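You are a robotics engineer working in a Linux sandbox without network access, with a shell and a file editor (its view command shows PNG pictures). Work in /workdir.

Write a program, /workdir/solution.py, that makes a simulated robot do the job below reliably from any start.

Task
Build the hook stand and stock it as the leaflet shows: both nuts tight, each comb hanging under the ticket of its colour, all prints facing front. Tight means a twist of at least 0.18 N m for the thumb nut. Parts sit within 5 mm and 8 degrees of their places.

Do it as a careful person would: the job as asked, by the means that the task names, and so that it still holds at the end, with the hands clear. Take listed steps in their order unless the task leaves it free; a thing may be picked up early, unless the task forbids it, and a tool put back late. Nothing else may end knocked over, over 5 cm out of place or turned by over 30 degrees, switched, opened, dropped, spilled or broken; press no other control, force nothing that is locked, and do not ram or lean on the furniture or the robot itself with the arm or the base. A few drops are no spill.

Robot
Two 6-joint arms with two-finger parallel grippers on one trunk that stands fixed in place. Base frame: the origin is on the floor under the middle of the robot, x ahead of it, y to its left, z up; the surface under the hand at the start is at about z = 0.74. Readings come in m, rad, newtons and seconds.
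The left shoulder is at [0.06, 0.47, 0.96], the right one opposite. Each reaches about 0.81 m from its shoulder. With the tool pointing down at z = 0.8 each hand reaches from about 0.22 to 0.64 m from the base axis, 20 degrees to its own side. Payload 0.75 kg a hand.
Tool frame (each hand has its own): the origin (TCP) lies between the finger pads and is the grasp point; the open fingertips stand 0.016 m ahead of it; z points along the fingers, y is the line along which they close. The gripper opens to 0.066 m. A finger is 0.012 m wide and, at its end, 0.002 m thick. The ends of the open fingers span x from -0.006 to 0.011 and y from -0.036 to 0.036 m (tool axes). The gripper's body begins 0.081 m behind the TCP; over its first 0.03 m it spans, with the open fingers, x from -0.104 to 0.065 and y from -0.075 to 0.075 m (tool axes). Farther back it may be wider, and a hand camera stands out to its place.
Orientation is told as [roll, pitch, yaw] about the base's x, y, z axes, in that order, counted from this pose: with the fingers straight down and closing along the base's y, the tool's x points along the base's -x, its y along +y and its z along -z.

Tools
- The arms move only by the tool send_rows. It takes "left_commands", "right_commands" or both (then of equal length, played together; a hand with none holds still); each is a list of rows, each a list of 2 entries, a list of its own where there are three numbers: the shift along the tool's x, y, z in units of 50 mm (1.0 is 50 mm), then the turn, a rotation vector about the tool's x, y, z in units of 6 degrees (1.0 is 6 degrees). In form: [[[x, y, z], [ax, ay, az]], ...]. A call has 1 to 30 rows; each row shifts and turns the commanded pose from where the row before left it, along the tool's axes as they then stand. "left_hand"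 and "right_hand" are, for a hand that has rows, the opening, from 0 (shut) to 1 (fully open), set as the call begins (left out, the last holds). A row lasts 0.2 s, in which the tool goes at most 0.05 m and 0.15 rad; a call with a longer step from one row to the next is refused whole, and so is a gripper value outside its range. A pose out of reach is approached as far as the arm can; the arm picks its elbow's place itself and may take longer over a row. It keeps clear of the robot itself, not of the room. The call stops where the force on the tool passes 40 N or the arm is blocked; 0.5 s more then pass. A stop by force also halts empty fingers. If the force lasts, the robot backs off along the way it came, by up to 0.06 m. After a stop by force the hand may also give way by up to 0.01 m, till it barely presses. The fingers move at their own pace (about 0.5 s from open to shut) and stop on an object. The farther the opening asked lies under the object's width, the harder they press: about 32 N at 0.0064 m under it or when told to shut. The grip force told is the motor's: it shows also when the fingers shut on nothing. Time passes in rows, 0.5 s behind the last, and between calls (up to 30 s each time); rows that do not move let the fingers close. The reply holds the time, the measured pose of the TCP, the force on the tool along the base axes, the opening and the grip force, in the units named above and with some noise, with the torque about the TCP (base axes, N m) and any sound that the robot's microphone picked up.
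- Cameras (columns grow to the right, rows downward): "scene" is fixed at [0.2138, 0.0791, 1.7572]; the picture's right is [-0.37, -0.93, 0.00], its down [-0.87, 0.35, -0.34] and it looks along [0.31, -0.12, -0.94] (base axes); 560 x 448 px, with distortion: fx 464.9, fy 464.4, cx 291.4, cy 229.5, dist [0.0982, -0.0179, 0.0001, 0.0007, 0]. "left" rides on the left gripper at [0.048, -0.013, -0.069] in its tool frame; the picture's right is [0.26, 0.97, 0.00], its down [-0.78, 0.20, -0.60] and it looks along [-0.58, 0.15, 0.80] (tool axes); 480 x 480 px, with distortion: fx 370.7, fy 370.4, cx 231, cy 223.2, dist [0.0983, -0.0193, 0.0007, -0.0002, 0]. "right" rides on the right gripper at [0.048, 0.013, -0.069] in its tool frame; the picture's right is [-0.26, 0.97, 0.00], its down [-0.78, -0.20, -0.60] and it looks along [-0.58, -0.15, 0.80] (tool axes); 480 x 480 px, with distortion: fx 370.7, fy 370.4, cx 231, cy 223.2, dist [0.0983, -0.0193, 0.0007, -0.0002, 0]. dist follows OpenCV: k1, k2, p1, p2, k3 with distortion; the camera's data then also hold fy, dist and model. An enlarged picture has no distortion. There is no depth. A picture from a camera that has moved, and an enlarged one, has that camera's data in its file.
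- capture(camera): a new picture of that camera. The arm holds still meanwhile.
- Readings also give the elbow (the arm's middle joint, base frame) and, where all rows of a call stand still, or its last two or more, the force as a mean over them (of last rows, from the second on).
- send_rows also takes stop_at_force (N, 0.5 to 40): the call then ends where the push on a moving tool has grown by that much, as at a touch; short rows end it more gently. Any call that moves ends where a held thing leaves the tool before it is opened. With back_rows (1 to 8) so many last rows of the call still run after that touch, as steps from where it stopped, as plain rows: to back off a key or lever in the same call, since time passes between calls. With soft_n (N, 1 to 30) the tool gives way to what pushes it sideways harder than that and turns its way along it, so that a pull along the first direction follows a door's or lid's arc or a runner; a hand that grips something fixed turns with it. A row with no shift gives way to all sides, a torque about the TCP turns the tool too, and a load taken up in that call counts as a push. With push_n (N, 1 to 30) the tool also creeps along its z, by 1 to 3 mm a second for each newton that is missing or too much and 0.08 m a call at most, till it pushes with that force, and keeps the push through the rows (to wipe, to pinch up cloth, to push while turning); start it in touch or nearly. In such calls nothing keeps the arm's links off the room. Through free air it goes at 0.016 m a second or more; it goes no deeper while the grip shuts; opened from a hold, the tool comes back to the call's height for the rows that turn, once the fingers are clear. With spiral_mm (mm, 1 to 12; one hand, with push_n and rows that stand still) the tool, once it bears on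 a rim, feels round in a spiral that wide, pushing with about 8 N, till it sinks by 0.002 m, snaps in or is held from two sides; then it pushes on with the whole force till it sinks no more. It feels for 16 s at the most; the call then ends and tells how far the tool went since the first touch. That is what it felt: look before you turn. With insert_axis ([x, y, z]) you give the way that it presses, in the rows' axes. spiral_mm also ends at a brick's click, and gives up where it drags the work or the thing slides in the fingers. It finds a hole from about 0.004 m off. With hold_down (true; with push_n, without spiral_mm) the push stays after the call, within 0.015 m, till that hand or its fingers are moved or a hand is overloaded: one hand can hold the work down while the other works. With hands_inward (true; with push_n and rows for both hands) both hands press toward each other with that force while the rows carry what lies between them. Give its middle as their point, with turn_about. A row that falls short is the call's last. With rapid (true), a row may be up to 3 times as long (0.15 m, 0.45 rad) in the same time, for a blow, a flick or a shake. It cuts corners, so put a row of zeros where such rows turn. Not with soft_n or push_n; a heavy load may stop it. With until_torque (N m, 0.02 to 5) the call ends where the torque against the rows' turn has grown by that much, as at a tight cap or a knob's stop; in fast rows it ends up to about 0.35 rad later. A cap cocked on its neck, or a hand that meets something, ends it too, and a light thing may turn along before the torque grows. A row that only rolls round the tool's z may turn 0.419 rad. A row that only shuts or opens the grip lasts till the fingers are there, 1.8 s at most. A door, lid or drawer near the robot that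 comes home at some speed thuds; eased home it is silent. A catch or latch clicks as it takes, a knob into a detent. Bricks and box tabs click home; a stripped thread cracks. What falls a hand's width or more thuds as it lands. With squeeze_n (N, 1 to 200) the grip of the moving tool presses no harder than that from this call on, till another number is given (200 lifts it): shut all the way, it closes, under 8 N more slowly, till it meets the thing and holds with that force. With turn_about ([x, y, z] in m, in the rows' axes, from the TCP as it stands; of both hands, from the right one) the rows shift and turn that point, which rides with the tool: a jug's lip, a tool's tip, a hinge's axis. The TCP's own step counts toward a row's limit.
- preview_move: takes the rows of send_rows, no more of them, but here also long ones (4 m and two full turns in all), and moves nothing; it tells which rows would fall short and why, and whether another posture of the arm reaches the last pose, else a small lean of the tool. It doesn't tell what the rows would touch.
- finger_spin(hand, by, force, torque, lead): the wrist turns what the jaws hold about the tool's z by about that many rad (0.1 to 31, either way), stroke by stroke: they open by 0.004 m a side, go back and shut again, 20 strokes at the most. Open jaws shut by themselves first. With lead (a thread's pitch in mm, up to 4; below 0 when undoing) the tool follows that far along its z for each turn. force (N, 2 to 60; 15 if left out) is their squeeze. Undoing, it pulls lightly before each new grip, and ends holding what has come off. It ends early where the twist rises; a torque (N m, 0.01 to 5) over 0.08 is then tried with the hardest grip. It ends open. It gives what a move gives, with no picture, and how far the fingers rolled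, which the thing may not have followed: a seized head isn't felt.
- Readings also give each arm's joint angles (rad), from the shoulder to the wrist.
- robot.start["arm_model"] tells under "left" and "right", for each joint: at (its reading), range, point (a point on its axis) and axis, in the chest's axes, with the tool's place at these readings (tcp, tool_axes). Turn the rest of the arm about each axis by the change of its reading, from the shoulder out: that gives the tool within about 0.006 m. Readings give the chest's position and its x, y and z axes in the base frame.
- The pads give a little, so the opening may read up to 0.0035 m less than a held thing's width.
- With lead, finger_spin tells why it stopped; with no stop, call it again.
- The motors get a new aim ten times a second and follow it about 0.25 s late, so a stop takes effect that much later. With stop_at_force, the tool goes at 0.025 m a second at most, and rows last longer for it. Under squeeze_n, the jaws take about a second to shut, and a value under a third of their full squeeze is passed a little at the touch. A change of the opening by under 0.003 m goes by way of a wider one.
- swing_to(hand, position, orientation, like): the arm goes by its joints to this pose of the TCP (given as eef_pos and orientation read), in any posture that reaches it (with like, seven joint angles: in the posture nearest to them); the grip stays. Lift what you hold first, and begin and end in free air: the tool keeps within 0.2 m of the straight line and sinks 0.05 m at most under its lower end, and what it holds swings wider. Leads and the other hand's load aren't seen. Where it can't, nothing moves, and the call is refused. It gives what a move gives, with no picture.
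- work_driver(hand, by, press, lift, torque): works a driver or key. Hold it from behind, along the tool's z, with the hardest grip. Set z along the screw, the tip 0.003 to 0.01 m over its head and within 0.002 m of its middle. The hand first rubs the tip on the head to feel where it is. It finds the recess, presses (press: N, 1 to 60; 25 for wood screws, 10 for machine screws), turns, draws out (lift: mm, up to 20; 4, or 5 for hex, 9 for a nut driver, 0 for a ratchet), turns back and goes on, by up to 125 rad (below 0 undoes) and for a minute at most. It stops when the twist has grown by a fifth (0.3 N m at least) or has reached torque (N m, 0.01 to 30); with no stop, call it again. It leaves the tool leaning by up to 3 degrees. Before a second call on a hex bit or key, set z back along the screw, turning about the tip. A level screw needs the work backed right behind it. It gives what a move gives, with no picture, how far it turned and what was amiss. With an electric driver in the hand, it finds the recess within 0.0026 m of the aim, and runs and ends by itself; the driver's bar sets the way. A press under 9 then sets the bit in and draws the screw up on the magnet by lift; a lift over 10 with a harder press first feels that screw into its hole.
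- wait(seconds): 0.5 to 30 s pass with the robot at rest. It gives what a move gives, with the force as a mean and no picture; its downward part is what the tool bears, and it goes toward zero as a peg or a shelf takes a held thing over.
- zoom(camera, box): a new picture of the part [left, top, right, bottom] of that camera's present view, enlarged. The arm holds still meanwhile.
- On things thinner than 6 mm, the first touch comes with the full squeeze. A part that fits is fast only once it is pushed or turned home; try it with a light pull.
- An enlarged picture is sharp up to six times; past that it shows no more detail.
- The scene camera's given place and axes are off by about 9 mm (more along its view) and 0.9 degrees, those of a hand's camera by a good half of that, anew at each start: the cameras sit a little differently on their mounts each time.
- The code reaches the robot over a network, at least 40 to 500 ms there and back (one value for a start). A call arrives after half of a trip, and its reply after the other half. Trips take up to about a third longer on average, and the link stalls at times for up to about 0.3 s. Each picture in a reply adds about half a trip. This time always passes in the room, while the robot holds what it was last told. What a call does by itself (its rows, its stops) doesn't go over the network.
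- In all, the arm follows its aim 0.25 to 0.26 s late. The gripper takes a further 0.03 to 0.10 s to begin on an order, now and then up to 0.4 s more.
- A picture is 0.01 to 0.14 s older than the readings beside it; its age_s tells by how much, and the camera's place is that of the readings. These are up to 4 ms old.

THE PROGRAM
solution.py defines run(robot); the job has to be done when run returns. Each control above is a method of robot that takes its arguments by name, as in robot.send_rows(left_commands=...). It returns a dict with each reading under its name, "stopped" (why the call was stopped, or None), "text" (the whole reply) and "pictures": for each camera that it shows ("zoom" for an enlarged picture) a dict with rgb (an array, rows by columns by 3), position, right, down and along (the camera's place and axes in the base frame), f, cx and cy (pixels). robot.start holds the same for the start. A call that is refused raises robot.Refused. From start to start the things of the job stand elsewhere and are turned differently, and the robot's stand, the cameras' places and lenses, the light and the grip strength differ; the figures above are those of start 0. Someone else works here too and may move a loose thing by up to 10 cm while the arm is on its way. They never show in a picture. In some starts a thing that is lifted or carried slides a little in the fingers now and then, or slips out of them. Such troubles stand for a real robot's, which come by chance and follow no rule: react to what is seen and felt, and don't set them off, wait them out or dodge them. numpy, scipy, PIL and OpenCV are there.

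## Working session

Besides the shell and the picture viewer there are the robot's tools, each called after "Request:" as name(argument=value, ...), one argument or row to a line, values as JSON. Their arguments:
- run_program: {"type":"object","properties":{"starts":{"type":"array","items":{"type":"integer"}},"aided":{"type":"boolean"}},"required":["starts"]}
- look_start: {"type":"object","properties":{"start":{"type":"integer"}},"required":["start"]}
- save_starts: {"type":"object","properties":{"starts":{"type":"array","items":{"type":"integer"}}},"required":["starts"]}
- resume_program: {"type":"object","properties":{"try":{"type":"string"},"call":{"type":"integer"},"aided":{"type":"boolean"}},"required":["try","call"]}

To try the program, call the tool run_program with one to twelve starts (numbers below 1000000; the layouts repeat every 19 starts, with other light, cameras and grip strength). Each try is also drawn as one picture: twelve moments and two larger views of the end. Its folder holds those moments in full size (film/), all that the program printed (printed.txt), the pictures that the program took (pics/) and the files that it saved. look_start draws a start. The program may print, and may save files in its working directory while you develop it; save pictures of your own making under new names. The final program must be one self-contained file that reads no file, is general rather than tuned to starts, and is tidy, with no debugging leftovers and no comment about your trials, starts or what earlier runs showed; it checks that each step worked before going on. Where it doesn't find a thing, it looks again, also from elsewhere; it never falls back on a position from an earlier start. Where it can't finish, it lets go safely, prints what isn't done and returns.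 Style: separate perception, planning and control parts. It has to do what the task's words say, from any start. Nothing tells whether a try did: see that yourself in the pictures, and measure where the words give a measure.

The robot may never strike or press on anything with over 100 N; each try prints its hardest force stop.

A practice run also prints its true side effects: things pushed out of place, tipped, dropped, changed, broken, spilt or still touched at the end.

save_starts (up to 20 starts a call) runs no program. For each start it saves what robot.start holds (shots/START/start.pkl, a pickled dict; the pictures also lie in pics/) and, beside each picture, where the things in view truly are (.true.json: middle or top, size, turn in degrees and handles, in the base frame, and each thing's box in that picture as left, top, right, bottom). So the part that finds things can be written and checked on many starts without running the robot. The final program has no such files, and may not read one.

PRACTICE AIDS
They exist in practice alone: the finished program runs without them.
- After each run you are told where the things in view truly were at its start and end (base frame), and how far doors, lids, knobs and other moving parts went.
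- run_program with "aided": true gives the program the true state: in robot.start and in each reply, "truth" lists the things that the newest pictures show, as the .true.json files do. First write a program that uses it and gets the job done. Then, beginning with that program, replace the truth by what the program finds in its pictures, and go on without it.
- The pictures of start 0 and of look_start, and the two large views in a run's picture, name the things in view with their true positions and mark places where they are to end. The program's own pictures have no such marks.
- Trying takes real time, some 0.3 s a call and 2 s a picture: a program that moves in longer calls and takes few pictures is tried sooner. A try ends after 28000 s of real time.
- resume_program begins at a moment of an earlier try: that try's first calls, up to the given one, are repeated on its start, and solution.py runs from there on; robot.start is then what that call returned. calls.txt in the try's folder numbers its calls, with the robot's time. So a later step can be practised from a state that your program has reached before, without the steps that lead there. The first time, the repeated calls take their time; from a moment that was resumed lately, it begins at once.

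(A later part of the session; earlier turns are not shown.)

```bash
cd /workdir && cat src/e_plan.py
```

```text
# ======================================================================================
# Planning: grasps, routes for the parts, paths for the arms, places to watch from
# ======================================================================================

STANDOFF, LOOK_WIDTH = 45 * MM, 56 * MM

Grasps = namedtuple("Grasps", "poses widths costs")
# A part goes from where it is to a place: the hand's pose on the part, and how wide the jaws open at either end.
Move = namedtuple("Move", "cost part arm grasp width place openings")


def back(distance):
    return pose((0, 0, -distance))


class Blocks:
    """Shapes at their places as six-sided blocks, each with the room that it wants round it."""

    def __init__(self, items):
        self.corners = np.concatenate([apply(T, shape.hulls) for shape, T, _ in items])
        self.normals = np.concatenate([shape.hull_normals @ T[:3, :3].T for shape, T, _ in items])
        self.room = np.concatenate([np.full(len(shape.hulls), room * MM) for shape, _, room in items])
        self.low, self.high = self.corners.min(1), self.corners.max(1)

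    @classmethod
    def of(cls, frames):
        return cls([(frame.shape, frame.world, 0) for frame in frames])

    def clearance(self, other, far=12 * MM):
        """The least gap to other blocks beyond the room wanted, or far if it is more than that."""
        room = self.room[:, None] + other.room
        rough = np.maximum(self.low[:, None] - other.high, other.low - self.high[:, None]).max(2)
        i, j = np.nonzero(rough - room < far)
        if not len(i):
            return far
        own, their = self.normals[i], other.normals[j]
        skew = unit(cross(own[:, :3, None], their[:, None, :3]).reshape(-1, 9, 3) + 1e-9)
        axes = np.concatenate([own, their, skew], 1).transpose(0, 2, 1)
        own, their = self.corners[i] @ axes, other.corners[j] @ axes
        gaps = np.maximum(own.min(1) - their.max(1), their.min(1) - own.max(1)).max(1)
        return min(far, (np.maximum(gaps, rough[i, j]) - room[i, j]).min())


class Planner:
    """Chooses how things are to be done; it moves nothing."""
    RELAY_COST, CONTENT = 2.5, 4.5

    def __init__(self, world, arms, eyes):
        self.world, self.arms, self.eyes = world, arms, eyes
        self.grasp_sets, self.reserved = {}, []

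    def other(self, arm):
        return self.arms[1 - self.arms.index(arm)]

    def obstacles(self, *without, also=()):
        world = self.world
        things = [thing for thing in world.things() if set(without).isdisjoint(thing.chain())]
        held = [arm.held for arm in self.arms if arm.hand not in also]
        return Blocks.of([thing for thing in things if thing not in held] + world.bounds + list(also))

    @staticmethod
    def gripper(arm, T, width, room=(6.0, 1.5)):
        fingers = [(finger.shape, T @ pose((0, sign * width / 2, 0)), room[1])
                   for finger, sign in zip(arm.fingers, (1, -1))]
        return [(arm.hand.shape, T, room[0])] + fingers

    def body(self, arm, T, width, room=(6.0, 1.5)):
        limbs = arm.links.chain(arm.calibration.true_joints(T))
        root = arm.calibration.mounts()[0]
        return self.gripper(arm, T, width, room) + [(limb.shape, root @ P, 15) for limb, P in zip(arm.limbs, limbs)]

    def grasps(self, part):
        """All poses of a hand on a part in which it touches the part with the fingertips alone."""
        if part.kind not in self.grasp_sets:
            found, blocks = [], Blocks([(part.shape, np.eye(4), 0)])
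            pinch = PINCH * (UP if part.kind == "nut" else 1)
            for site, flip, angle in itertools.product(KINDS[part.kind].sites, (1, -1), range(0, 360, 10)):
                across, along = site.axis * flip, rot(site.axis * angle * DEG) @ unit(site.axis * site.axis[2] - UP)
                rotation = np.column_stack([np.cross(across, along), across, along])
                T, width = pose(np.multiply(site.point, MM) - rotation @ pinch, rotation), site.width * MM
                trials = [(0, width + 2 * MM)] + [(d * MM, width + 10 * MM) for d in (0, 15, 30)]
                if all(Blocks(self.gripper(self.arms[0], T @ back(d), w, (5.0, 0.3))).clearance(blocks, MM) > 0
                       for d, w in trials):
                    found.append((T, width, site.cost))
            self.grasp_sets[part.kind] = Grasps(*map(np.array, zip(*found)))
        return self.grasp_sets[part.kind]

    def efforts(self, arm, part, place):
        """For each grasp, how awkward it is to hold the part at a place; infinite where the arm cannot."""
        grasps, seat = self.grasps(part).poses, place.pose()
        hands = seat @ grasps
        strain = arm.strain(np.stack([hands, hands @ back(STANDOFF), place.pose(place.length) @ grasps])).max(0)
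        tilt = np.arccos(np.clip(-hands[:, 2, 2], -1, 1))
        lever = apply(seat, part.shape.balance) - hands[:, :3, 3] - hands[:, :3, :3] @ PINCH
        torque = np.abs((cross(lever, UP) * hands[:, :3, 1]).sum(1)) * KINDS[part.kind].weight / (30 * MM)
        allowed = (strain < 1) & (tilt < 1.6)
        if part.kind == "nut" and place.depth:
            allowed &= (grasps[:, 2, 2] < -0.999) & (arm.calibration.true_joints(hands)[:, 5] < 0)
        return np.where(allowed, 2.5 * strain ** 2 + 0.4 * tilt ** 2 + torque, np.inf)

    def room(self, arm, part, place, grasp, width, obstacles, picking):
        """What the nearness of other things costs at one end of a move, and the best opening there."""
        hand = place.pose() @ grasp
        marks = np.union1d(place.marks[1:], [place.length / 2])
        least = min(Blocks(self.body(arm, place.pose(s) @ grasp, width)).clearance(obstacles) for s in marks)
        if picking:
            looking = Blocks(self.body(arm, hand @ back(STANDOFF), max(LOOK_WIDTH, width + 10 * MM), (10.0, 5.0)))
            least = min(least, looking.clearance(obstacles))
        options = [(np.inf, 0.0)]
        for extra, cost in ((18 * MM, 0.0), (10 * MM, 0.25)) if least > 0 else ():
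            opening = min(width + extra, arm.FULL_WIDTH)
            gap = min(least, *(Blocks(self.body(arm, hand @ back(d * MM), opening)).clearance(obstacles)
                               for d in (0, 12, 28, 45)))
            if gap > 0:
                options.append((cost + 1.5 * (1 - gap / (12 * MM)) ** 2, opening))
        return min(options)

    def choices(self, part, source, target):
        """Arms, grasps and turns that can take a part from one place to another, the easiest first."""
        found, extra = [], self.grasps(part).costs
        for arm in self.arms:
            first = self.efforts(arm, part, source) + extra
            for turn in part.turns if np.isfinite(first).any() else ():
                place = target.turned(target.seat @ turn)
                costs = first + self.efforts(arm, part, place)
                found += [(costs[index], arm, index, place) for index in np.nonzero(np.isfinite(costs))[0]]
        return sorted(found, key=lambda choice: choice[0])

    def move(self, part, source, target, obstacles):
        """The best move between two places, or None."""
        grasps, best, picks = self.grasps(part), None, {}
        for cost, arm, index, place in self.choices(part, source, target)[:150]:
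            if best and cost > best.cost - 0.3:
                break
            grasp, width = grasps.poses[index], grasps.widths[index]
            if (arm, index) not in picks:
                picks[arm, index] = self.room(arm, part, source, grasp, width, obstacles, True)
            pick_cost, pick_opening = picks[arm, index]
            if cost + pick_cost < (best.cost if best else np.inf):
                place_cost, place_opening = self.room(arm, part, place, grasp, width, obstacles, False)
                if cost + pick_cost + place_cost < (best.cost if best else np.inf):
                    best = Move(cost + pick_cost + place_cost, part, arm, grasp, width, place,
                                (pick_opening, place_opening))
        return best

    def source(self, part, obstacles):
        """The place that a part must be taken from, or None if something lies over it."""
        source = part.place.turned(part.local)
        lifts = np.arange(source.depth + 8 * MM, source.length, 6 * MM)
        free = all(Blocks([(part.shape, source.pose(s), 0)]).clearance(obstacles, MM) > -MM for s in lifts)
        return source if free else None

    def route(self, part, target):
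        """The first move on the best way of a part to a place, by way of another place if need be; or None."""
        obstacles = self.obstacles(part)
        source = self.source(part, obstacles)
        best = source and self.move(part, source, target, obstacles)
        if source and not (best and best.cost < self.CONTENT):
            relays = [place for place in self.world.targets(part.kind) if part.kind != "nut" and place
                      and not self.world.sitting(place, part.kind) and gap_between(place.pose(), target.pose())[0] > 0.01]
            detour = self.detour(part, source, relays + self.spots(part, obstacles), target, obstacles, obstacles)
            if detour and not (best and best.cost < detour.cost):
                return detour
        return best

    def detour(self, part, source, relays, target, obstacles, later):
        """The move to the best of these places from which the part can go on to the target."""
        extra = self.grasps(part).costs
        ends = [{arm: np.min([self.efforts(arm, part, end.turned(end.seat @ turn)) for turn in turns], 0) + extra
                 for arm in self.arms} for end, turns in ((source, part.turns[:1]), (target, part.turns))]
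        ranked, best = [], None
        for relay in relays:
            there = {arm: np.min([self.efforts(arm, part, relay.turned(relay.seat @ turn)) for turn in part.turns], 0)
                     for arm in self.arms}
            cost = sum(min((end[arm] + there[arm]).min() for arm in self.arms) for end in ends)
            ranked.append((cost + self.RELAY_COST + (not relay.depth) * KINDS[part.kind].weight, relay))
        for cost, relay in sorted(ranked, key=lambda entry: entry[0])[:25]:
            if cost == np.inf or (best and cost > best.cost - 1.0):
                break
            first = self.move(part, source, relay, obstacles)
            second = first and self.move(part, first.place, target, later)
            if second and not (best and best.cost < first.cost + second.cost + self.RELAY_COST):
                best = first._replace(cost=first.cost + second.cost + self.RELAY_COST)
        return best

    def spots(self, part, obstacles):
        """Free places on the table and the mats where a part can be set down."""
        world, found = self.world, []
        if part.kind in ("panel", "comb", "ticket", "sign"):
            return found
        lies = [T for T in part.lies if tilt_of(T) < (0.01 if part.kind != "hook" else 1.6)]
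        yaws, step = {"bar": ((0, 90), 35), "hook": (range(0, 360, 60), 95)}.get(part.kind, ((0,), 45))
        across = [*range(-5, 470, step), *range(-5 - step, -440, -step), -458, 470]
        for x, y, yaw, lie in itertools.product(range(-136, 130, step), across, yaws, lies):
            T = world.table.world @ at(x, y, 0, yaw) @ lie
            corners = apply(T, part.shape.bounds)
            middle = corners.mean(0)
            corners += unit(corners - middle) * 10 * MM
            grounds = [world.ground(corner) for corner in corners]
            kit = apply(inv(world.table.world), corners) / MM
            if np.ptp(grounds) < MM and kit[:, 0].min() > TABLE_FRONT and kit[:, 1].min() > TABLE_END:
                T = shifted(T, UP * (grounds[0] - TABLE_HEIGHT))
                blocks = Blocks([(part.shape, shifted(T, UP * 15 * MM), 14)])
                if all(blocks.clearance(others, MM) > 0 for others in [obstacles, *self.reserved]):
                    found.append(Place(world.table, inv(world.table.world) @ T))
        return found

    def stow(self, part, target, built, gone=()):
        """The move to a spot that is not reserved; best to one from which it can go on once these parts are built."""
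        obstacles = self.obstacles(part, *gone)
        source, spots = self.source(part, obstacles), self.spots(part, obstacles)
        if not source:
            return None
        best = self.detour(part, source, spots, target, obstacles, self.obstacles(part, self.world.base, *gone, also=built))
        if not best:
            spots.sort(key=lambda spot: min([choice[0] for choice in self.choices(part, source, spot)], default=np.inf))
            best = next(filter(None, (self.move(part, source, spot, obstacles) for spot in spots[:25])), None)
        return best

    def base_goal(self):
        """Where the stand faces the robot with all its places in reach of the hands."""
        x, y, _ = apply(inv(self.world.table.world), [0.38, 0.0, TABLE_HEIGHT]) / MM
        return self.world.table.world @ at(max(x, TABLE_FRONT + 80), np.clip(y, MATS_Y[1][1] + 186, MATS_Y[0][0] - 186))

    def base_way(self):
        """Poses that lead the base to its goal. A wide turn is made midway between the mats.

        Half a turn goes the way round in which the arm that has farther to reach ends up with the nearer end.
        """
        start, goal = self.world.base.world, self.base_goal()
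        yaw, turn = yaw_of(start), wrap(yaw_of(goal) - yaw_of(start))
        stops = [(*start[:2, 3], yaw), (*goal[:2, 3], yaw + turn)]
        if abs(turn) > 25 * DEG:
            x, y, _ = apply(self.world.table.world, np.array([8, (MATS_Y[0][0] + MATS_Y[1][1]) / 2, 0]) * MM)
            if abs(turn) > 160 * DEG and turn * y < 0:
                turn -= np.sign(turn) * 2 * np.pi
            stops[1:] = [(x, y, yaw), (x, y, yaw + turn), (*goal[:2, 3], yaw + turn)]
        way = stops[:1]
        for first, last in zip(stops, stops[1:]):
            change = np.subtract(last, first)
            count = round((np.linalg.norm(change[:2]) + 0.17 * abs(change[2])) / 0.015)
            way += [first + change * (k + 1) / count for k in range(count)]
        return np.array([pose((x, y, TABLE_HEIGHT), about_z(yaw)) for x, y, yaw in way])

    def coverage(self, arm, way):
        """For each grasp on the base, its cost and how many poses of a way the arm can follow with it."""
        base = self.world.base
        hands = way[:, None] @ self.grasps(base).poses
        strain = np.maximum(arm.strain(hands), arm.strain(hands @ back(STANDOFF)))
        jumps = np.abs(np.diff(arm.calibration.true_joints(hands), axis=0, prepend=np.nan)).max(2) > 0.6
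        costs = 0.5 * self.efforts(arm, base, base.place.turned(base.local)) + self.grasps(base).costs
        return costs, np.cumprod((strain < 0.95) & ~jumps, 0).sum(0)

    def tow(self, arm, index, way, obstacles):
        """A hand's part in sliding the base, and the hand's blocks for as long as it has room on the way."""
        base, bodies = self.world.base, []
        grasp, width = self.grasps(base).poses[index], self.grasps(base).widths[index]
        cost, opening = self.room(arm, base, base.place.turned(base.local), grasp, width, obstacles, True)
        for T in way if cost < np.inf else ():
            body = Blocks([item for d in (0, STANDOFF) for item in self.body(arm, T @ grasp @ back(d), opening, (10, 3))])
            if body.clearance(obstacles, MM) < 0:
                break
            bodies.append(body)
        return Move(cost, base, arm, grasp, width, None, (opening, opening)), bodies

    def slide(self, way):
        """The grips that take the heavy base farthest along a way, and the poses that they cover.

        The last grasp of each arm stands for none: one hand alone only draws the base nearer, by its middle.
        """
        obstacles, points = self.obstacles(self.world.base), self.grasps(self.world.base).poses[:, :2, 3]
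        (left, left_counts), (right, right_counts) = (self.coverage(arm, way) for arm in self.arms)
        costs = np.full((len(points) + 1,) * 2, np.inf)
        costs[:-1, :-1] = (left[:, None] + right + 1.0 / (np.linalg.norm(points[:, None] - points, axis=2) + 0.01)
                           + np.linalg.norm(points[:, None] + points, axis=2) / 0.12)
        costs[:-1, -1], costs[-1, :-1] = (cost + 16 + np.abs(points[:, 1]) / 0.02 for cost in (left, right))
        counts, tows = np.minimum.outer(np.append(left_counts, 5), np.append(right_counts, 5)), {}
        for _ in range(400):
            scores = np.where(counts >= min(3, len(way)), costs - 0.4 * counts, np.inf)
            pair = np.unravel_index(scores.argmin(), scores.shape)
            if scores[pair] == np.inf:
                break
            team, count = [(arm, k) for arm, k in zip(self.arms, pair) if k < len(points)], counts[pair]
            for arm, k in set(team) - set(tows):
                line = counts[k] if arm is self.arms[0] else counts[:, k]
                tows[arm, k] = self.tow(arm, k, way[:line.max()], obstacles)
                np.minimum(line, len(tows[arm, k][1]), out=line)
            if counts[pair] == count and len(team) == 2:
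                apart = [a.clearance(b, MM) > 0 for a, b in zip(*(tows[member][1] for member in team))]
                counts[pair] = np.cumprod(apart).sum()
            if counts[pair] == count:
                return [tows[member][0] for member in team], way[:count]
        raise Trouble("there is no way to slide the base")

    def posture(self, arm, joints, width):
        """An arm on its way, with what it holds."""
        upper, fore, T = arm.calibration.chain(joints)
        items = self.gripper(arm, T, width, (6.0, 3.0)) + [(limb.shape, P, 15) for limb, P in zip(arm.limbs, (upper, fore))]
        return Blocks(items + ([(arm.held.shape, T @ arm.held.local, 4)] if arm.held else []))

    def path(self, arm, goal, width):
        """Postures that lead to the goal with straight, free legs between them; or None."""
        obstacles, ends = self.obstacles(also=self.other(arm).body), [arm.joints, goal]
        tight = [min(self.posture(arm, end, width).clearance(obstacles) - MM, 0) for end in ends]
        if tight[1] < -5 * MM:
            return None
        nodes = ends + [via for end in ends for via in self.vias(arm, end)] + [self.parking(arm)]
        marks = [apply(arm.calibration.tool(end), PINCH) for end in ends]

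        def free(a, b):
            shift, turn = gap_between(arm.links.tool(a), arm.links.tool(b))
            count = int((shift + 0.17 * turn + 0.1 * np.abs(b - a).max()) / (12 * MM)) + 2
            for share in sorted(np.linspace(0, 1, count), key=lambda share: (share * 7 + 0.5) % 1):
                joints = a + (b - a) * share
                tip = apply(arm.calibration.tool(joints), PINCH)
                need = min(20 * MM, *(least + 0.3 * max(np.linalg.norm(tip - mark) - 15 * MM, 0)
                                      for least, mark in zip(tight, marks)))
                if self.posture(arm, joints, width).clearance(obstacles, 21 * MM) < need:
                    return False
            return True

        def length(a, b):
            return 0.3 + np.abs((b - a) * [2, 2, 1.5, 0.7, 0.7, 0.7]).max()

        done, queue = set(), [(0.0, 0.0, [0])]
        while queue:
            _, cost, trail = heapq.heappop(queue)
            if trail[-1] in done or (len(trail) > 1 and not free(nodes[trail[-2]], nodes[trail[-1]])):
                continue
            if trail[-1] == 1:
                return [nodes[k] for k in trail[1:]]
            done.add(trail[-1])
            for k in set(range(len(nodes))) - done:
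                total = cost + length(nodes[trail[-1]], nodes[k])
                heapq.heappush(queue, (total + (k != 1) * length(nodes[k], goal), total, trail + [k]))
        return None

    @staticmethod
    def vias(arm, joints):
        """Postures above and behind a posture, with the hand turned the same way."""
        T = arm.calibration.tool(joints)
        inward = unit((arm.links.shoulder - T[:3, 3] + T[:3, 2] * arm.links.hand) * [1, 1, 0])
        shifts = [UP * up + inward * pull for up, pull in ((0.04, 0.005), (0.09, 0.02), (0.15, 0.05), (0.24, 0.12))]
        shifts += [-T[:3, 2] * 0.06, [-0.06, 0, 0.02], inward * 0.12 + UP * 0.06]
        vias = [arm.calibration.joints_for(shifted(T, shift)) for shift in shifts]
        return [via for via in vias if arm.links.strain(via) < 1.3 and np.abs(via - joints).max() < 1.3]

    def parking(self, arm):
        """A folded posture in which the arm hides least of the table from the scene camera."""
        spots = np.array(list(itertools.product(np.arange(0.25, 0.7, 0.04), np.arange(-0.56, 0.57, 0.04), [0.76])))
        camera, options = self.eyes.scene_camera.world, []
        seen = apply(inv(camera), spots)
        for waist in (-0.3, 0.1, 0.5, 0.9, 1.3, 1.7):
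            joints = np.array([arm.sign * waist, -0.6, 1.95, 0.0, 1.6, 0.0])
            body = [Frame("", T, None, frame.shape) for frame, T in zip(arm.body, arm.links.chain(joints))]
            hidden = (Caster(camera, body).cast(seen[:, :2] / seen[:, 2:])[0] < 8).sum()
            options.append((hidden + 3 * waist, joints))
        return min(options, key=lambda option: option[0])[1]

    def viewpoints(self, arm, point, distances, heights):
        """Poses of a hand whose camera looks at a point: the easiest one for each place of the camera."""
        found = []
        for distance, height, bearing in itertools.product(distances, heights, range(0, 360, 20)):
            along = about_z(bearing * DEG) @ about_y(height * DEG) @ X
            right = unit(np.cross(along, UP))
            camera = pose(point - along * distance, np.column_stack([right, np.cross(along, right), along]))
            hands = np.array([camera @ at(yaw=roll) for roll in range(0, 360, 30)]) @ inv(arm.camera.local)
            strain = arm.strain(hands) + 0.1 * np.abs(arm.calibration.true_joints(hands) - arm.joints).max(1)
            found += [[hands[k] for k in np.argsort(strain)[:4] if strain[k] < 0.9]]
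        return [hands for hands in found if hands]

    def inspections(self, arm):
        """Poses, well clear of all things, from which a hand's camera sees its own side of the kit in different ways."""
        obstacles, chosen = self.obstacles(also=self.other(arm).body), []
        for x, y in ((0, 290), (110, 280), (60, 120), (0, 210)):
            point = apply(self.world.table.world, np.array([x, arm.sign * y, 20]) * MM)
            hands = [T for group in self.viewpoints(arm, point, (0.27,), (45, 65)) for T in group
                     if Blocks(self.body(arm, T, arm.FULL_WIDTH, (45.0, 45.0))).clearance(obstacles, MM) > 0]
            if hands:
                postures = arm.calibration.true_joints(np.array(hands))
                known = arm.calibration.true_joints(np.array([arm.hand.world, *chosen]))
                novelty = np.linalg.norm(postures[:, None] - known, axis=2).min(1)
                chosen.append(hands[np.argmin(np.abs(novelty - 1.3) + arm.links.strain(postures))])
        return chosen

    def lookout(self, watcher, part, place, avoid=None):
        """Where the free hand best sees a held part at the mouth of a place; None if it may stay where it is."""
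        worker, eyes = self.other(watcher), self.eyes
        hands = [place.pose(s) @ inv(part.local) for s in (0, place.length)]
        hands += [hands[0] @ back(STANDOFF)]
        busy = Blocks([item for T in hands for item in self.body(worker, T, 0.04, (12.0, 12.0))])
        obstacles, tips = self.obstacles(also=worker.body), apply(place.pose(place.depth), part.tips)
        free = {part: eyes.doubt_of(part), worker.hand: doubt(2, 0.3), watcher.hand: doubt(2, 0.3),
                place.parent: eyes.doubt_of(place.parent)}
        subjects = [part, *(thing for thing in place.parent.chain() if thing is not self.world.table)]
        scenery = [thing for thing in eyes.scenery() if thing not in watcher.body]
        fit = Fit([eyes.lenses[worker], *eyes.foreseen(None, tips)], subjects, scenery, free, limit=80)
        known, now = np.eye(24) + 0.3 * fit.foresee(), watcher.hand.local

        def blur(T):
            watcher.hand.local = T
            fit.views = eyes.foreseen(watcher, tips)
            fit.normal = known + fit.foresee()
            watcher.hand.local = now
            return np.mean([np.linalg.norm(fit.spread(part, place.parent, tip)[:3] * [1, 1, 0.5]) for tip in part.tips])

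        def clear(T):
            blocks = Blocks(self.body(watcher, T, watcher.FULL_WIDTH, (22.0, 22.0)))
            return blocks.clearance(obstacles, MM) > 0 and blocks.clearance(busy, MM) > 0

        options = [(0.8 * blur(now), None)] if clear(now) and avoid is None else []
        for hands in self.viewpoints(watcher, tips.mean(0), (0.2, 0.3), (12, 30, 50)):
            T = next(filter(clear, hands), None)
            if T is not None and (avoid is None or gap_between(T, avoid)[0] > 0.06):
                options.append((blur(T), T))
        if not options:
            raise Trouble(f"there is no place from which to watch the {part.name}")
        return min(options, key=lambda option: option[0])[1]
```

```bash
cd /workdir && cat src/f_arm.py
```

```text
# ======================================================================================
# Control: the arms
# ======================================================================================

class Links:
    """Kinematics of an arm with waist, shoulder, elbow and a wrist whose three axes meet."""

    def __init__(self, model, chest):
        self.used = [i for i, (low, high) in enumerate(model["range"]) if high > low]
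        points, axes, angles = (np.array(model[key])[self.used] for key in ("point", "axis", "at"))
        self.signs = np.where([True, False, False, True, False, True], np.sign(axes[0, 2]), 1.0)
        self.limits = np.array(model["range"])[self.used]
        self.shoulder = points[1] + chest
        upper = points[2] - points[1]
        self.upper, self.fore = np.linalg.norm(upper), np.linalg.norm(points[4] - points[2])
        self.hand = np.linalg.norm(model["tcp"] - points[4])
        self.crook = np.arctan2(upper @ about_z(angles[0] * self.signs[0])[:, 0], upper[2]) - angles[1]

    def chain(self, joints):
        """Poses of the upper arm, the forearm and the tool."""
        waist = about_z(joints[0])
        upper, fore = waist @ about_y(joints[1] + self.crook), waist @ about_y(joints[1] + joints[2])
        tool = fore @ about_z(joints[3]) @ about_y(joints[4]) @ about_z(joints[5])
        elbow = self.shoulder + upper[:, 2] * self.upper
        tcp = elbow + fore[:, 2] * self.fore + tool[:, 2] * self.hand
        return pose(self.shoulder, upper), pose(elbow, fore), pose(tcp, tool)

    def tool(self, joints):
        return self.chain(joints)[2]

    def jacobian(self, joints):
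        upper, fore, tool = self.chain(joints)
        axes = np.array([UP, upper[:3, 1], fore[:3, 1], fore[:3, 2], fore[:3, :3] @ about_z(joints[3])[:, 1], tool[:3, 2]])
        levers = [tool[:3, 3] - self.shoulder] * 2 + [tool[:3, 3] - fore[:3, 3]] + [tool[:3, 2] * self.hand] * 3
        return np.hstack([cross(axes, np.array(levers)), axes]).T

    def joints_for(self, T):
        """The postures with the elbow up and the wrist bent down; the arm is straight if a pose is too far."""
        x, y, z = np.moveaxis(T[..., :3, 3] - T[..., :3, 2] * self.hand - self.shoulder, -1, 0)
        cosine = (x * x + y * y + z * z - self.upper ** 2 - self.fore ** 2) / (2 * self.upper * self.fore)
        waist, bend = np.arctan2(y, x), np.arccos(np.clip(cosine, -1, 1))
        lean = (np.arctan2(np.hypot(x, y), z)
                - np.arctan2(self.fore * np.sin(bend), self.upper + self.fore * np.cos(bend)))
        cw, sw, cp, sp = (f(angle)[..., None] for angle in (waist, lean + bend) for f in (np.cos, np.sin))
        outward, sideways = cw * T[..., 0, :3] + sw * T[..., 1, :3], cw * T[..., 1, :3] - sw * T[..., 0, :3]
        across, along = cp * outward - sp * T[..., 2, :3], sp * outward + cp * T[..., 2, :3]
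        return np.stack([waist, lean - self.crook, bend + self.crook, np.arctan2(sideways[..., 2], across[..., 2]),
                         np.arccos(np.clip(along[..., 2], -1, 1)), np.arctan2(along[..., 1], -along[..., 0])], -1)

    def strain(self, joints):
        """0 for an easy posture, 1 where the arm is as stretched or a joint as far turned as may be used."""
        margins = np.minimum(joints - self.limits[:, 0], self.limits[:, 1] - joints).min(-1)
        return np.max([(1.0 - joints[..., 2] + self.crook) / 0.6, (0.6 - joints[..., 4]) / 0.35,
                       (0.4 - margins) / 0.3, (np.abs(joints[..., 3]) - 1.3) / 0.8, 0 * margins], 0)


class Calibration:
    """Where the tool truly is for a reading: joint offsets, sag and the arm's place, learnt from pictures."""
    NOISE = doubt(0.8, 0.15).sizes

    def __init__(self, links):
        self.links = links
        self.values = np.zeros(19)
        root = doubt((12, 12, 3), (0.3, 0.3, 0.7)).sizes
        self.covariance = np.diag(np.concatenate([[0.025] * 6, [0.02] * 4, root, [0.4 * DEG] * 3]) ** 2)
        self.last, self.rest = np.full(6, 9.0), np.zeros(6)

    def loads(self, joints):
        """What the offsets and the weight of the outer arm add to each joint, for each of their values."""
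        drop = self.links.jacobian(joints)[2]
        return np.hstack([np.eye(6), np.diag(-drop / [1, 0.5, 0.3, 0.2, 0.2, 1])[:, 1:5]])

    def offsets(self, joints):
        nearness = np.exp(-np.sum((joints - self.last) ** 2) / 0.3)
        return self.loads(joints) @ self.values[:10] + self.rest * nearness

    def mounts(self):
        shoulder = pose(self.links.shoulder)
        return twisted(shoulder, self.values[10:16]) @ inv(shoulder), pose(rotation=rot(self.values[16:]))

    def chain(self, joints):
        (root, tip), (upper, fore, tool) = self.mounts(), self.links.chain(joints + self.offsets(joints))
        return root @ upper, root @ fore, root @ tool @ tip

    def tool(self, joints):
        return self.chain(joints)[2]

    def true_joints(self, T):
        root, tip = self.mounts()
        return self.links.joints_for(inv(root) @ T @ inv(tip))

    def joints_for(self, T):
        """What the joints read when the tool is truly at this pose."""
        joints = true = self.true_joints(T)
        for _ in range(2):
            joints = true - self.offsets(joints)
        return joints

    def effects(self, joints):
        T, root = self.tool(joints), np.eye(6)
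        root[:3, 3:] = cross(np.eye(3), T[:3, 3] - self.links.shoulder).T
        return np.hstack([self.links.jacobian(joints) @ self.loads(joints), root, np.eye(6)[:, 3:] @ T[:3, :3]])

    def uncertainty(self, joints):
        """The doubt of the tool's place at a posture."""
        effects = np.kron(np.eye(2), self.tool(joints)[:3, :3].T) @ self.effects(joints)
        return Doubt(np.sqrt(np.diag(effects @ self.covariance @ effects.T) + 2 * self.NOISE ** 2), np.eye(4))

    def learn(self, joints, seen, trusted):
        """Takes in the tool's place as seen; only a well seen place in a new posture teaches the whole model."""
        self.rest = np.zeros(6)
        if trusted and np.abs(joints - self.last).max() > 0.08:
            effects = self.effects(joints)
            gain = self.covariance @ effects.T @ np.linalg.inv(
                effects @ self.covariance @ effects.T + np.diag(self.NOISE ** 2))
            self.values += gain @ twist_between(self.tool(joints), seen)
            self.covariance -= gain @ effects @ self.covariance
        self.last = joints.copy()
        self.rest = wrap(self.true_joints(seen) - joints - self.offsets(joints))


class Arm:
    """One arm with its gripper and camera. Its frames tell where they truly are.

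    The joints stop short of their command by their friction. So the command carries a lead in the direction in
    which each joint last turned, and the lag that was left after the last move.
    """
    SLACK = np.array([2.0, 15, 4, 2, 2, 2]) * 1e-3
    FULL_WIDTH = 0.066
    STILL = [[0.0, 0.0, 0.0], [0.0, 0.0, 0.0]]
    misses = []

    def __init__(self, robot, side):
        self.robot, self.side, self.sign = robot, side, 1 if side == "left" else -1
        self.links = Links(robot.start["arm_model"][side], np.array(robot.start["chest position"]))
        self.calibration = Calibration(self.links)
        self.hand = Frame(f"{side} hand", np.eye(4), None, SHAPES[f"{side} hand"])
        self.fingers = [Frame(name, np.eye(4), self.hand, SHAPES[name]) for name in ("first finger", "second finger")]
        self.limbs = [Frame(name, np.eye(4), None, SHAPES[name]) for name in ("upper arm", "forearm")]
        self.held = self.joints = self.width = self.reply = None
        self.read(robot.start)
        self.command, self.lead, self.lag = self.joints.copy(), np.zeros(6), np.zeros(6)
        self.told_mount = inv(self.links.tool(self.joints)) @ camera_pose(robot.start["pictures"][side])
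        self.camera = Frame(f"{side} camera", self.told_mount, self.hand)

    @property
    def body(self):
        return self.limbs + [self.hand] + self.fingers

    def strain(self, T):
        return self.links.strain(self.calibration.true_joints(T))

    def read(self, reply):
        """Takes the joint angles from a reply, made finer by the tool's pose that it tells."""
        roll, pitch, yaw = reply[f"{self.side}_orientation"]
        told = pose(reply[f"{self.side}_eef_pos"], about_z(yaw) @ about_y(pitch) @ rot([roll, 0, 0]) @ about_y(np.pi))
        self.width, self.reply = reply[f"{self.side}_width"], reply
        self.match(np.array(reply[f"{self.side}_joint angles"])[self.links.used] * self.links.signs, told, 8.0)

    def read_picture(self, picture):
        """Joints creep while they wait; a picture tells where they have got to."""
        self.match(self.joints, camera_pose(picture) @ inv(self.told_mount), 2.0)

    def match(self, joints, told, weight):
        weights = np.repeat([weight, 1.0], 3)
        jacobian = self.links.jacobian(joints) * weights[:, None]
        error = twist_between(self.links.tool(joints), told) * weights
        self.joints = joints + np.linalg.solve(jacobian.T @ jacobian + 0.003 * weight * np.eye(6), jacobian.T @ error)
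        self.place_frames()

    def place_frames(self):
        self.limbs[0].local, self.limbs[1].local, self.hand.local = self.calibration.chain(self.joints)
        for finger, sign in zip(self.fingers, (1, -1)):
            finger.local = pose((0, sign * self.width / 2, 0))

    def rows_to(self, aim, pace=1.0):
        """Rows that take the motors' command straight to these joint angles."""
        poses = [self.links.tool(joints) for joints in np.linspace(self.command, aim, 9)]
        shift, turn = np.max([gap_between(a, b) for a, b in zip(poses, poses[1:])], 0) * 8
        count = int(max(shift / 0.044, turn / 0.135) / pace) + 1
        poses = [self.links.tool(joints) for joints in np.linspace(self.command, aim, count + 1)]
        self.command = np.array(aim)
        steps = [inv(a) @ b for a, b in zip(poses, poses[1:])]
        return [[(step[:3, 3] / 0.05).tolist(), (rotvec(step[:3, :3]) / (6 * DEG)).tolist()] for step in steps]

    def send(self, rows, width=None, **options):
        if width is not None:
            options[f"{self.side}_hand"] = float(np.clip(width / self.FULL_WIDTH, 0, 1))
        for first in range(0, len(rows), 30):
            self.read(self.robot.send_rows(**{f"{self.side}_commands": rows[first:first + 30]}, **options))
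            if self.reply["stopped"]:
                self.forget_command()
                raise Trouble(f"the {self.side} arm was stopped: {self.reply['stopped']}")
        self.lag = self.command - self.joints - self.lead

    def forget_command(self):
        self.command, self.lead, self.lag = self.joints.copy(), np.zeros(6), np.zeros(6)

    def set_width(self, width, **options):
        lag = self.lag
        self.send([self.STILL], width, **options)
        self.lag = lag

    def shut(self, squeeze=200):
        self.set_width(0.0, squeeze_n=squeeze)

    def roll(self, goal, step=0.41, **options):
        """Turns the last joint alone to this angle; tells whether a rise in the torque ended that early."""
        angle = goal - self.command[5]
        count = int(abs(angle) / step) + 1
        rows = [[[0.0, 0.0, 0.0], [0.0, 0.0, angle / count / (6 * DEG)]]] * count
        self.command[5] = goal
        try:
            self.send(rows, **options)
        except Trouble:
            if "torque" not in self.reply["stopped"]:
                raise
        return bool(self.reply["stopped"])

    def lead_for(self, change):
        """Joints that turn back must first take up the slack of their friction; gives what that adds."""
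        before, self.lead = self.lead, np.where(np.abs(change) > 5e-4, np.sign(change) * self.SLACK, self.lead)
        return self.lead - before

    def rows_along(self, path, pace):
        rows, last, lag = [], self.joints, self.lag
        for joints in path:
            if np.abs(self.lead_for(joints - last)).max() > 0.01 and np.abs(joints - last).max() > 0.01:
                rows += self.rows_to(last + lag + self.lead)
            lag = lag * np.exp(-np.sum((joints - last) ** 2))
            rows += self.rows_to(joints + lag + self.lead, pace)
            last = joints
        return rows

    def follow(self, path, pace=1.0, width=None):
        """Goes through these postures."""
        rows = self.rows_along(path, pace)
        self.send(rows + [self.STILL] * (len(rows) > 4), width)

    def line(self, *poses):
        """Postures along straight lines from the hand's place through these poses."""
        path, last = [], self.hand.world
        for T in poses:
            twist = twist_between(last, T)
            count = int(max(np.linalg.norm(twist[:3]) / 0.02, np.linalg.norm(twist[3:]) / 0.1)) + 1
            path += [self.calibration.joints_for(twisted(last, twist * k / count)) for k in range(1, count + 1)]
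            last = T
        path = np.array(path)
        if self.links.strain(path).max() > 1.5 or np.abs(np.diff([self.joints, *path], axis=0)).max() > 0.8:
            raise Trouble(f"the {self.side} arm cannot go straight there")
        return path

    def step_to(self, T, point=PINCH, lean=0.5 * DEG):
        """A short move that puts a point of the hand right and leaves a slight lean as it is."""
        now = self.hand.world
        turn = twist_between(now, T)[3:]
        rotation = rot(turn * (np.linalg.norm(turn) > lean)) @ now[:3, :3]
        lag = self.lag
        self.follow(self.line(pose(apply(T, point) - rotation @ point, rotation)), 0.5)
        miss = np.linalg.norm(apply(self.hand.world, point) - apply(T, point))
        self.misses = self.misses + [lag] if miss > 5 * MM else []
        if len(self.misses) > 1 or miss > 12 * MM:
            self.ease(self.misses[0])
            raise Trouble(f"something is in the way of the {self.side} hand")

    def ease(self, lag):
        """Takes back the push that has built up since the command had this lag."""
        self.send(self.rows_to(self.joints + self.lead + lag))
        self.misses = []


def steer(aims):
    """Sends each arm's command toward its pose in one call; what the arms fall short by is left as a pull."""
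    rows = {}
    for arm, T in aims.items():
        joints = arm.calibration.joints_for(T)
        arm.lead_for(joints - (arm.command - arm.lead - arm.lag))
        rows[arm] = arm.rows_to(joints + arm.lead + arm.lag, 0.15)
    count = max(map(len, rows.values()))
    reply = arm.robot.send_rows(**{f"{arm.side}_commands": own + [arm.STILL] * (count - len(own))
                                   for arm, own in rows.items()})
    for arm in aims:
        arm.read(reply)
        if reply["stopped"]:
            arm.forget_command()
    return not reply["stopped"]
```

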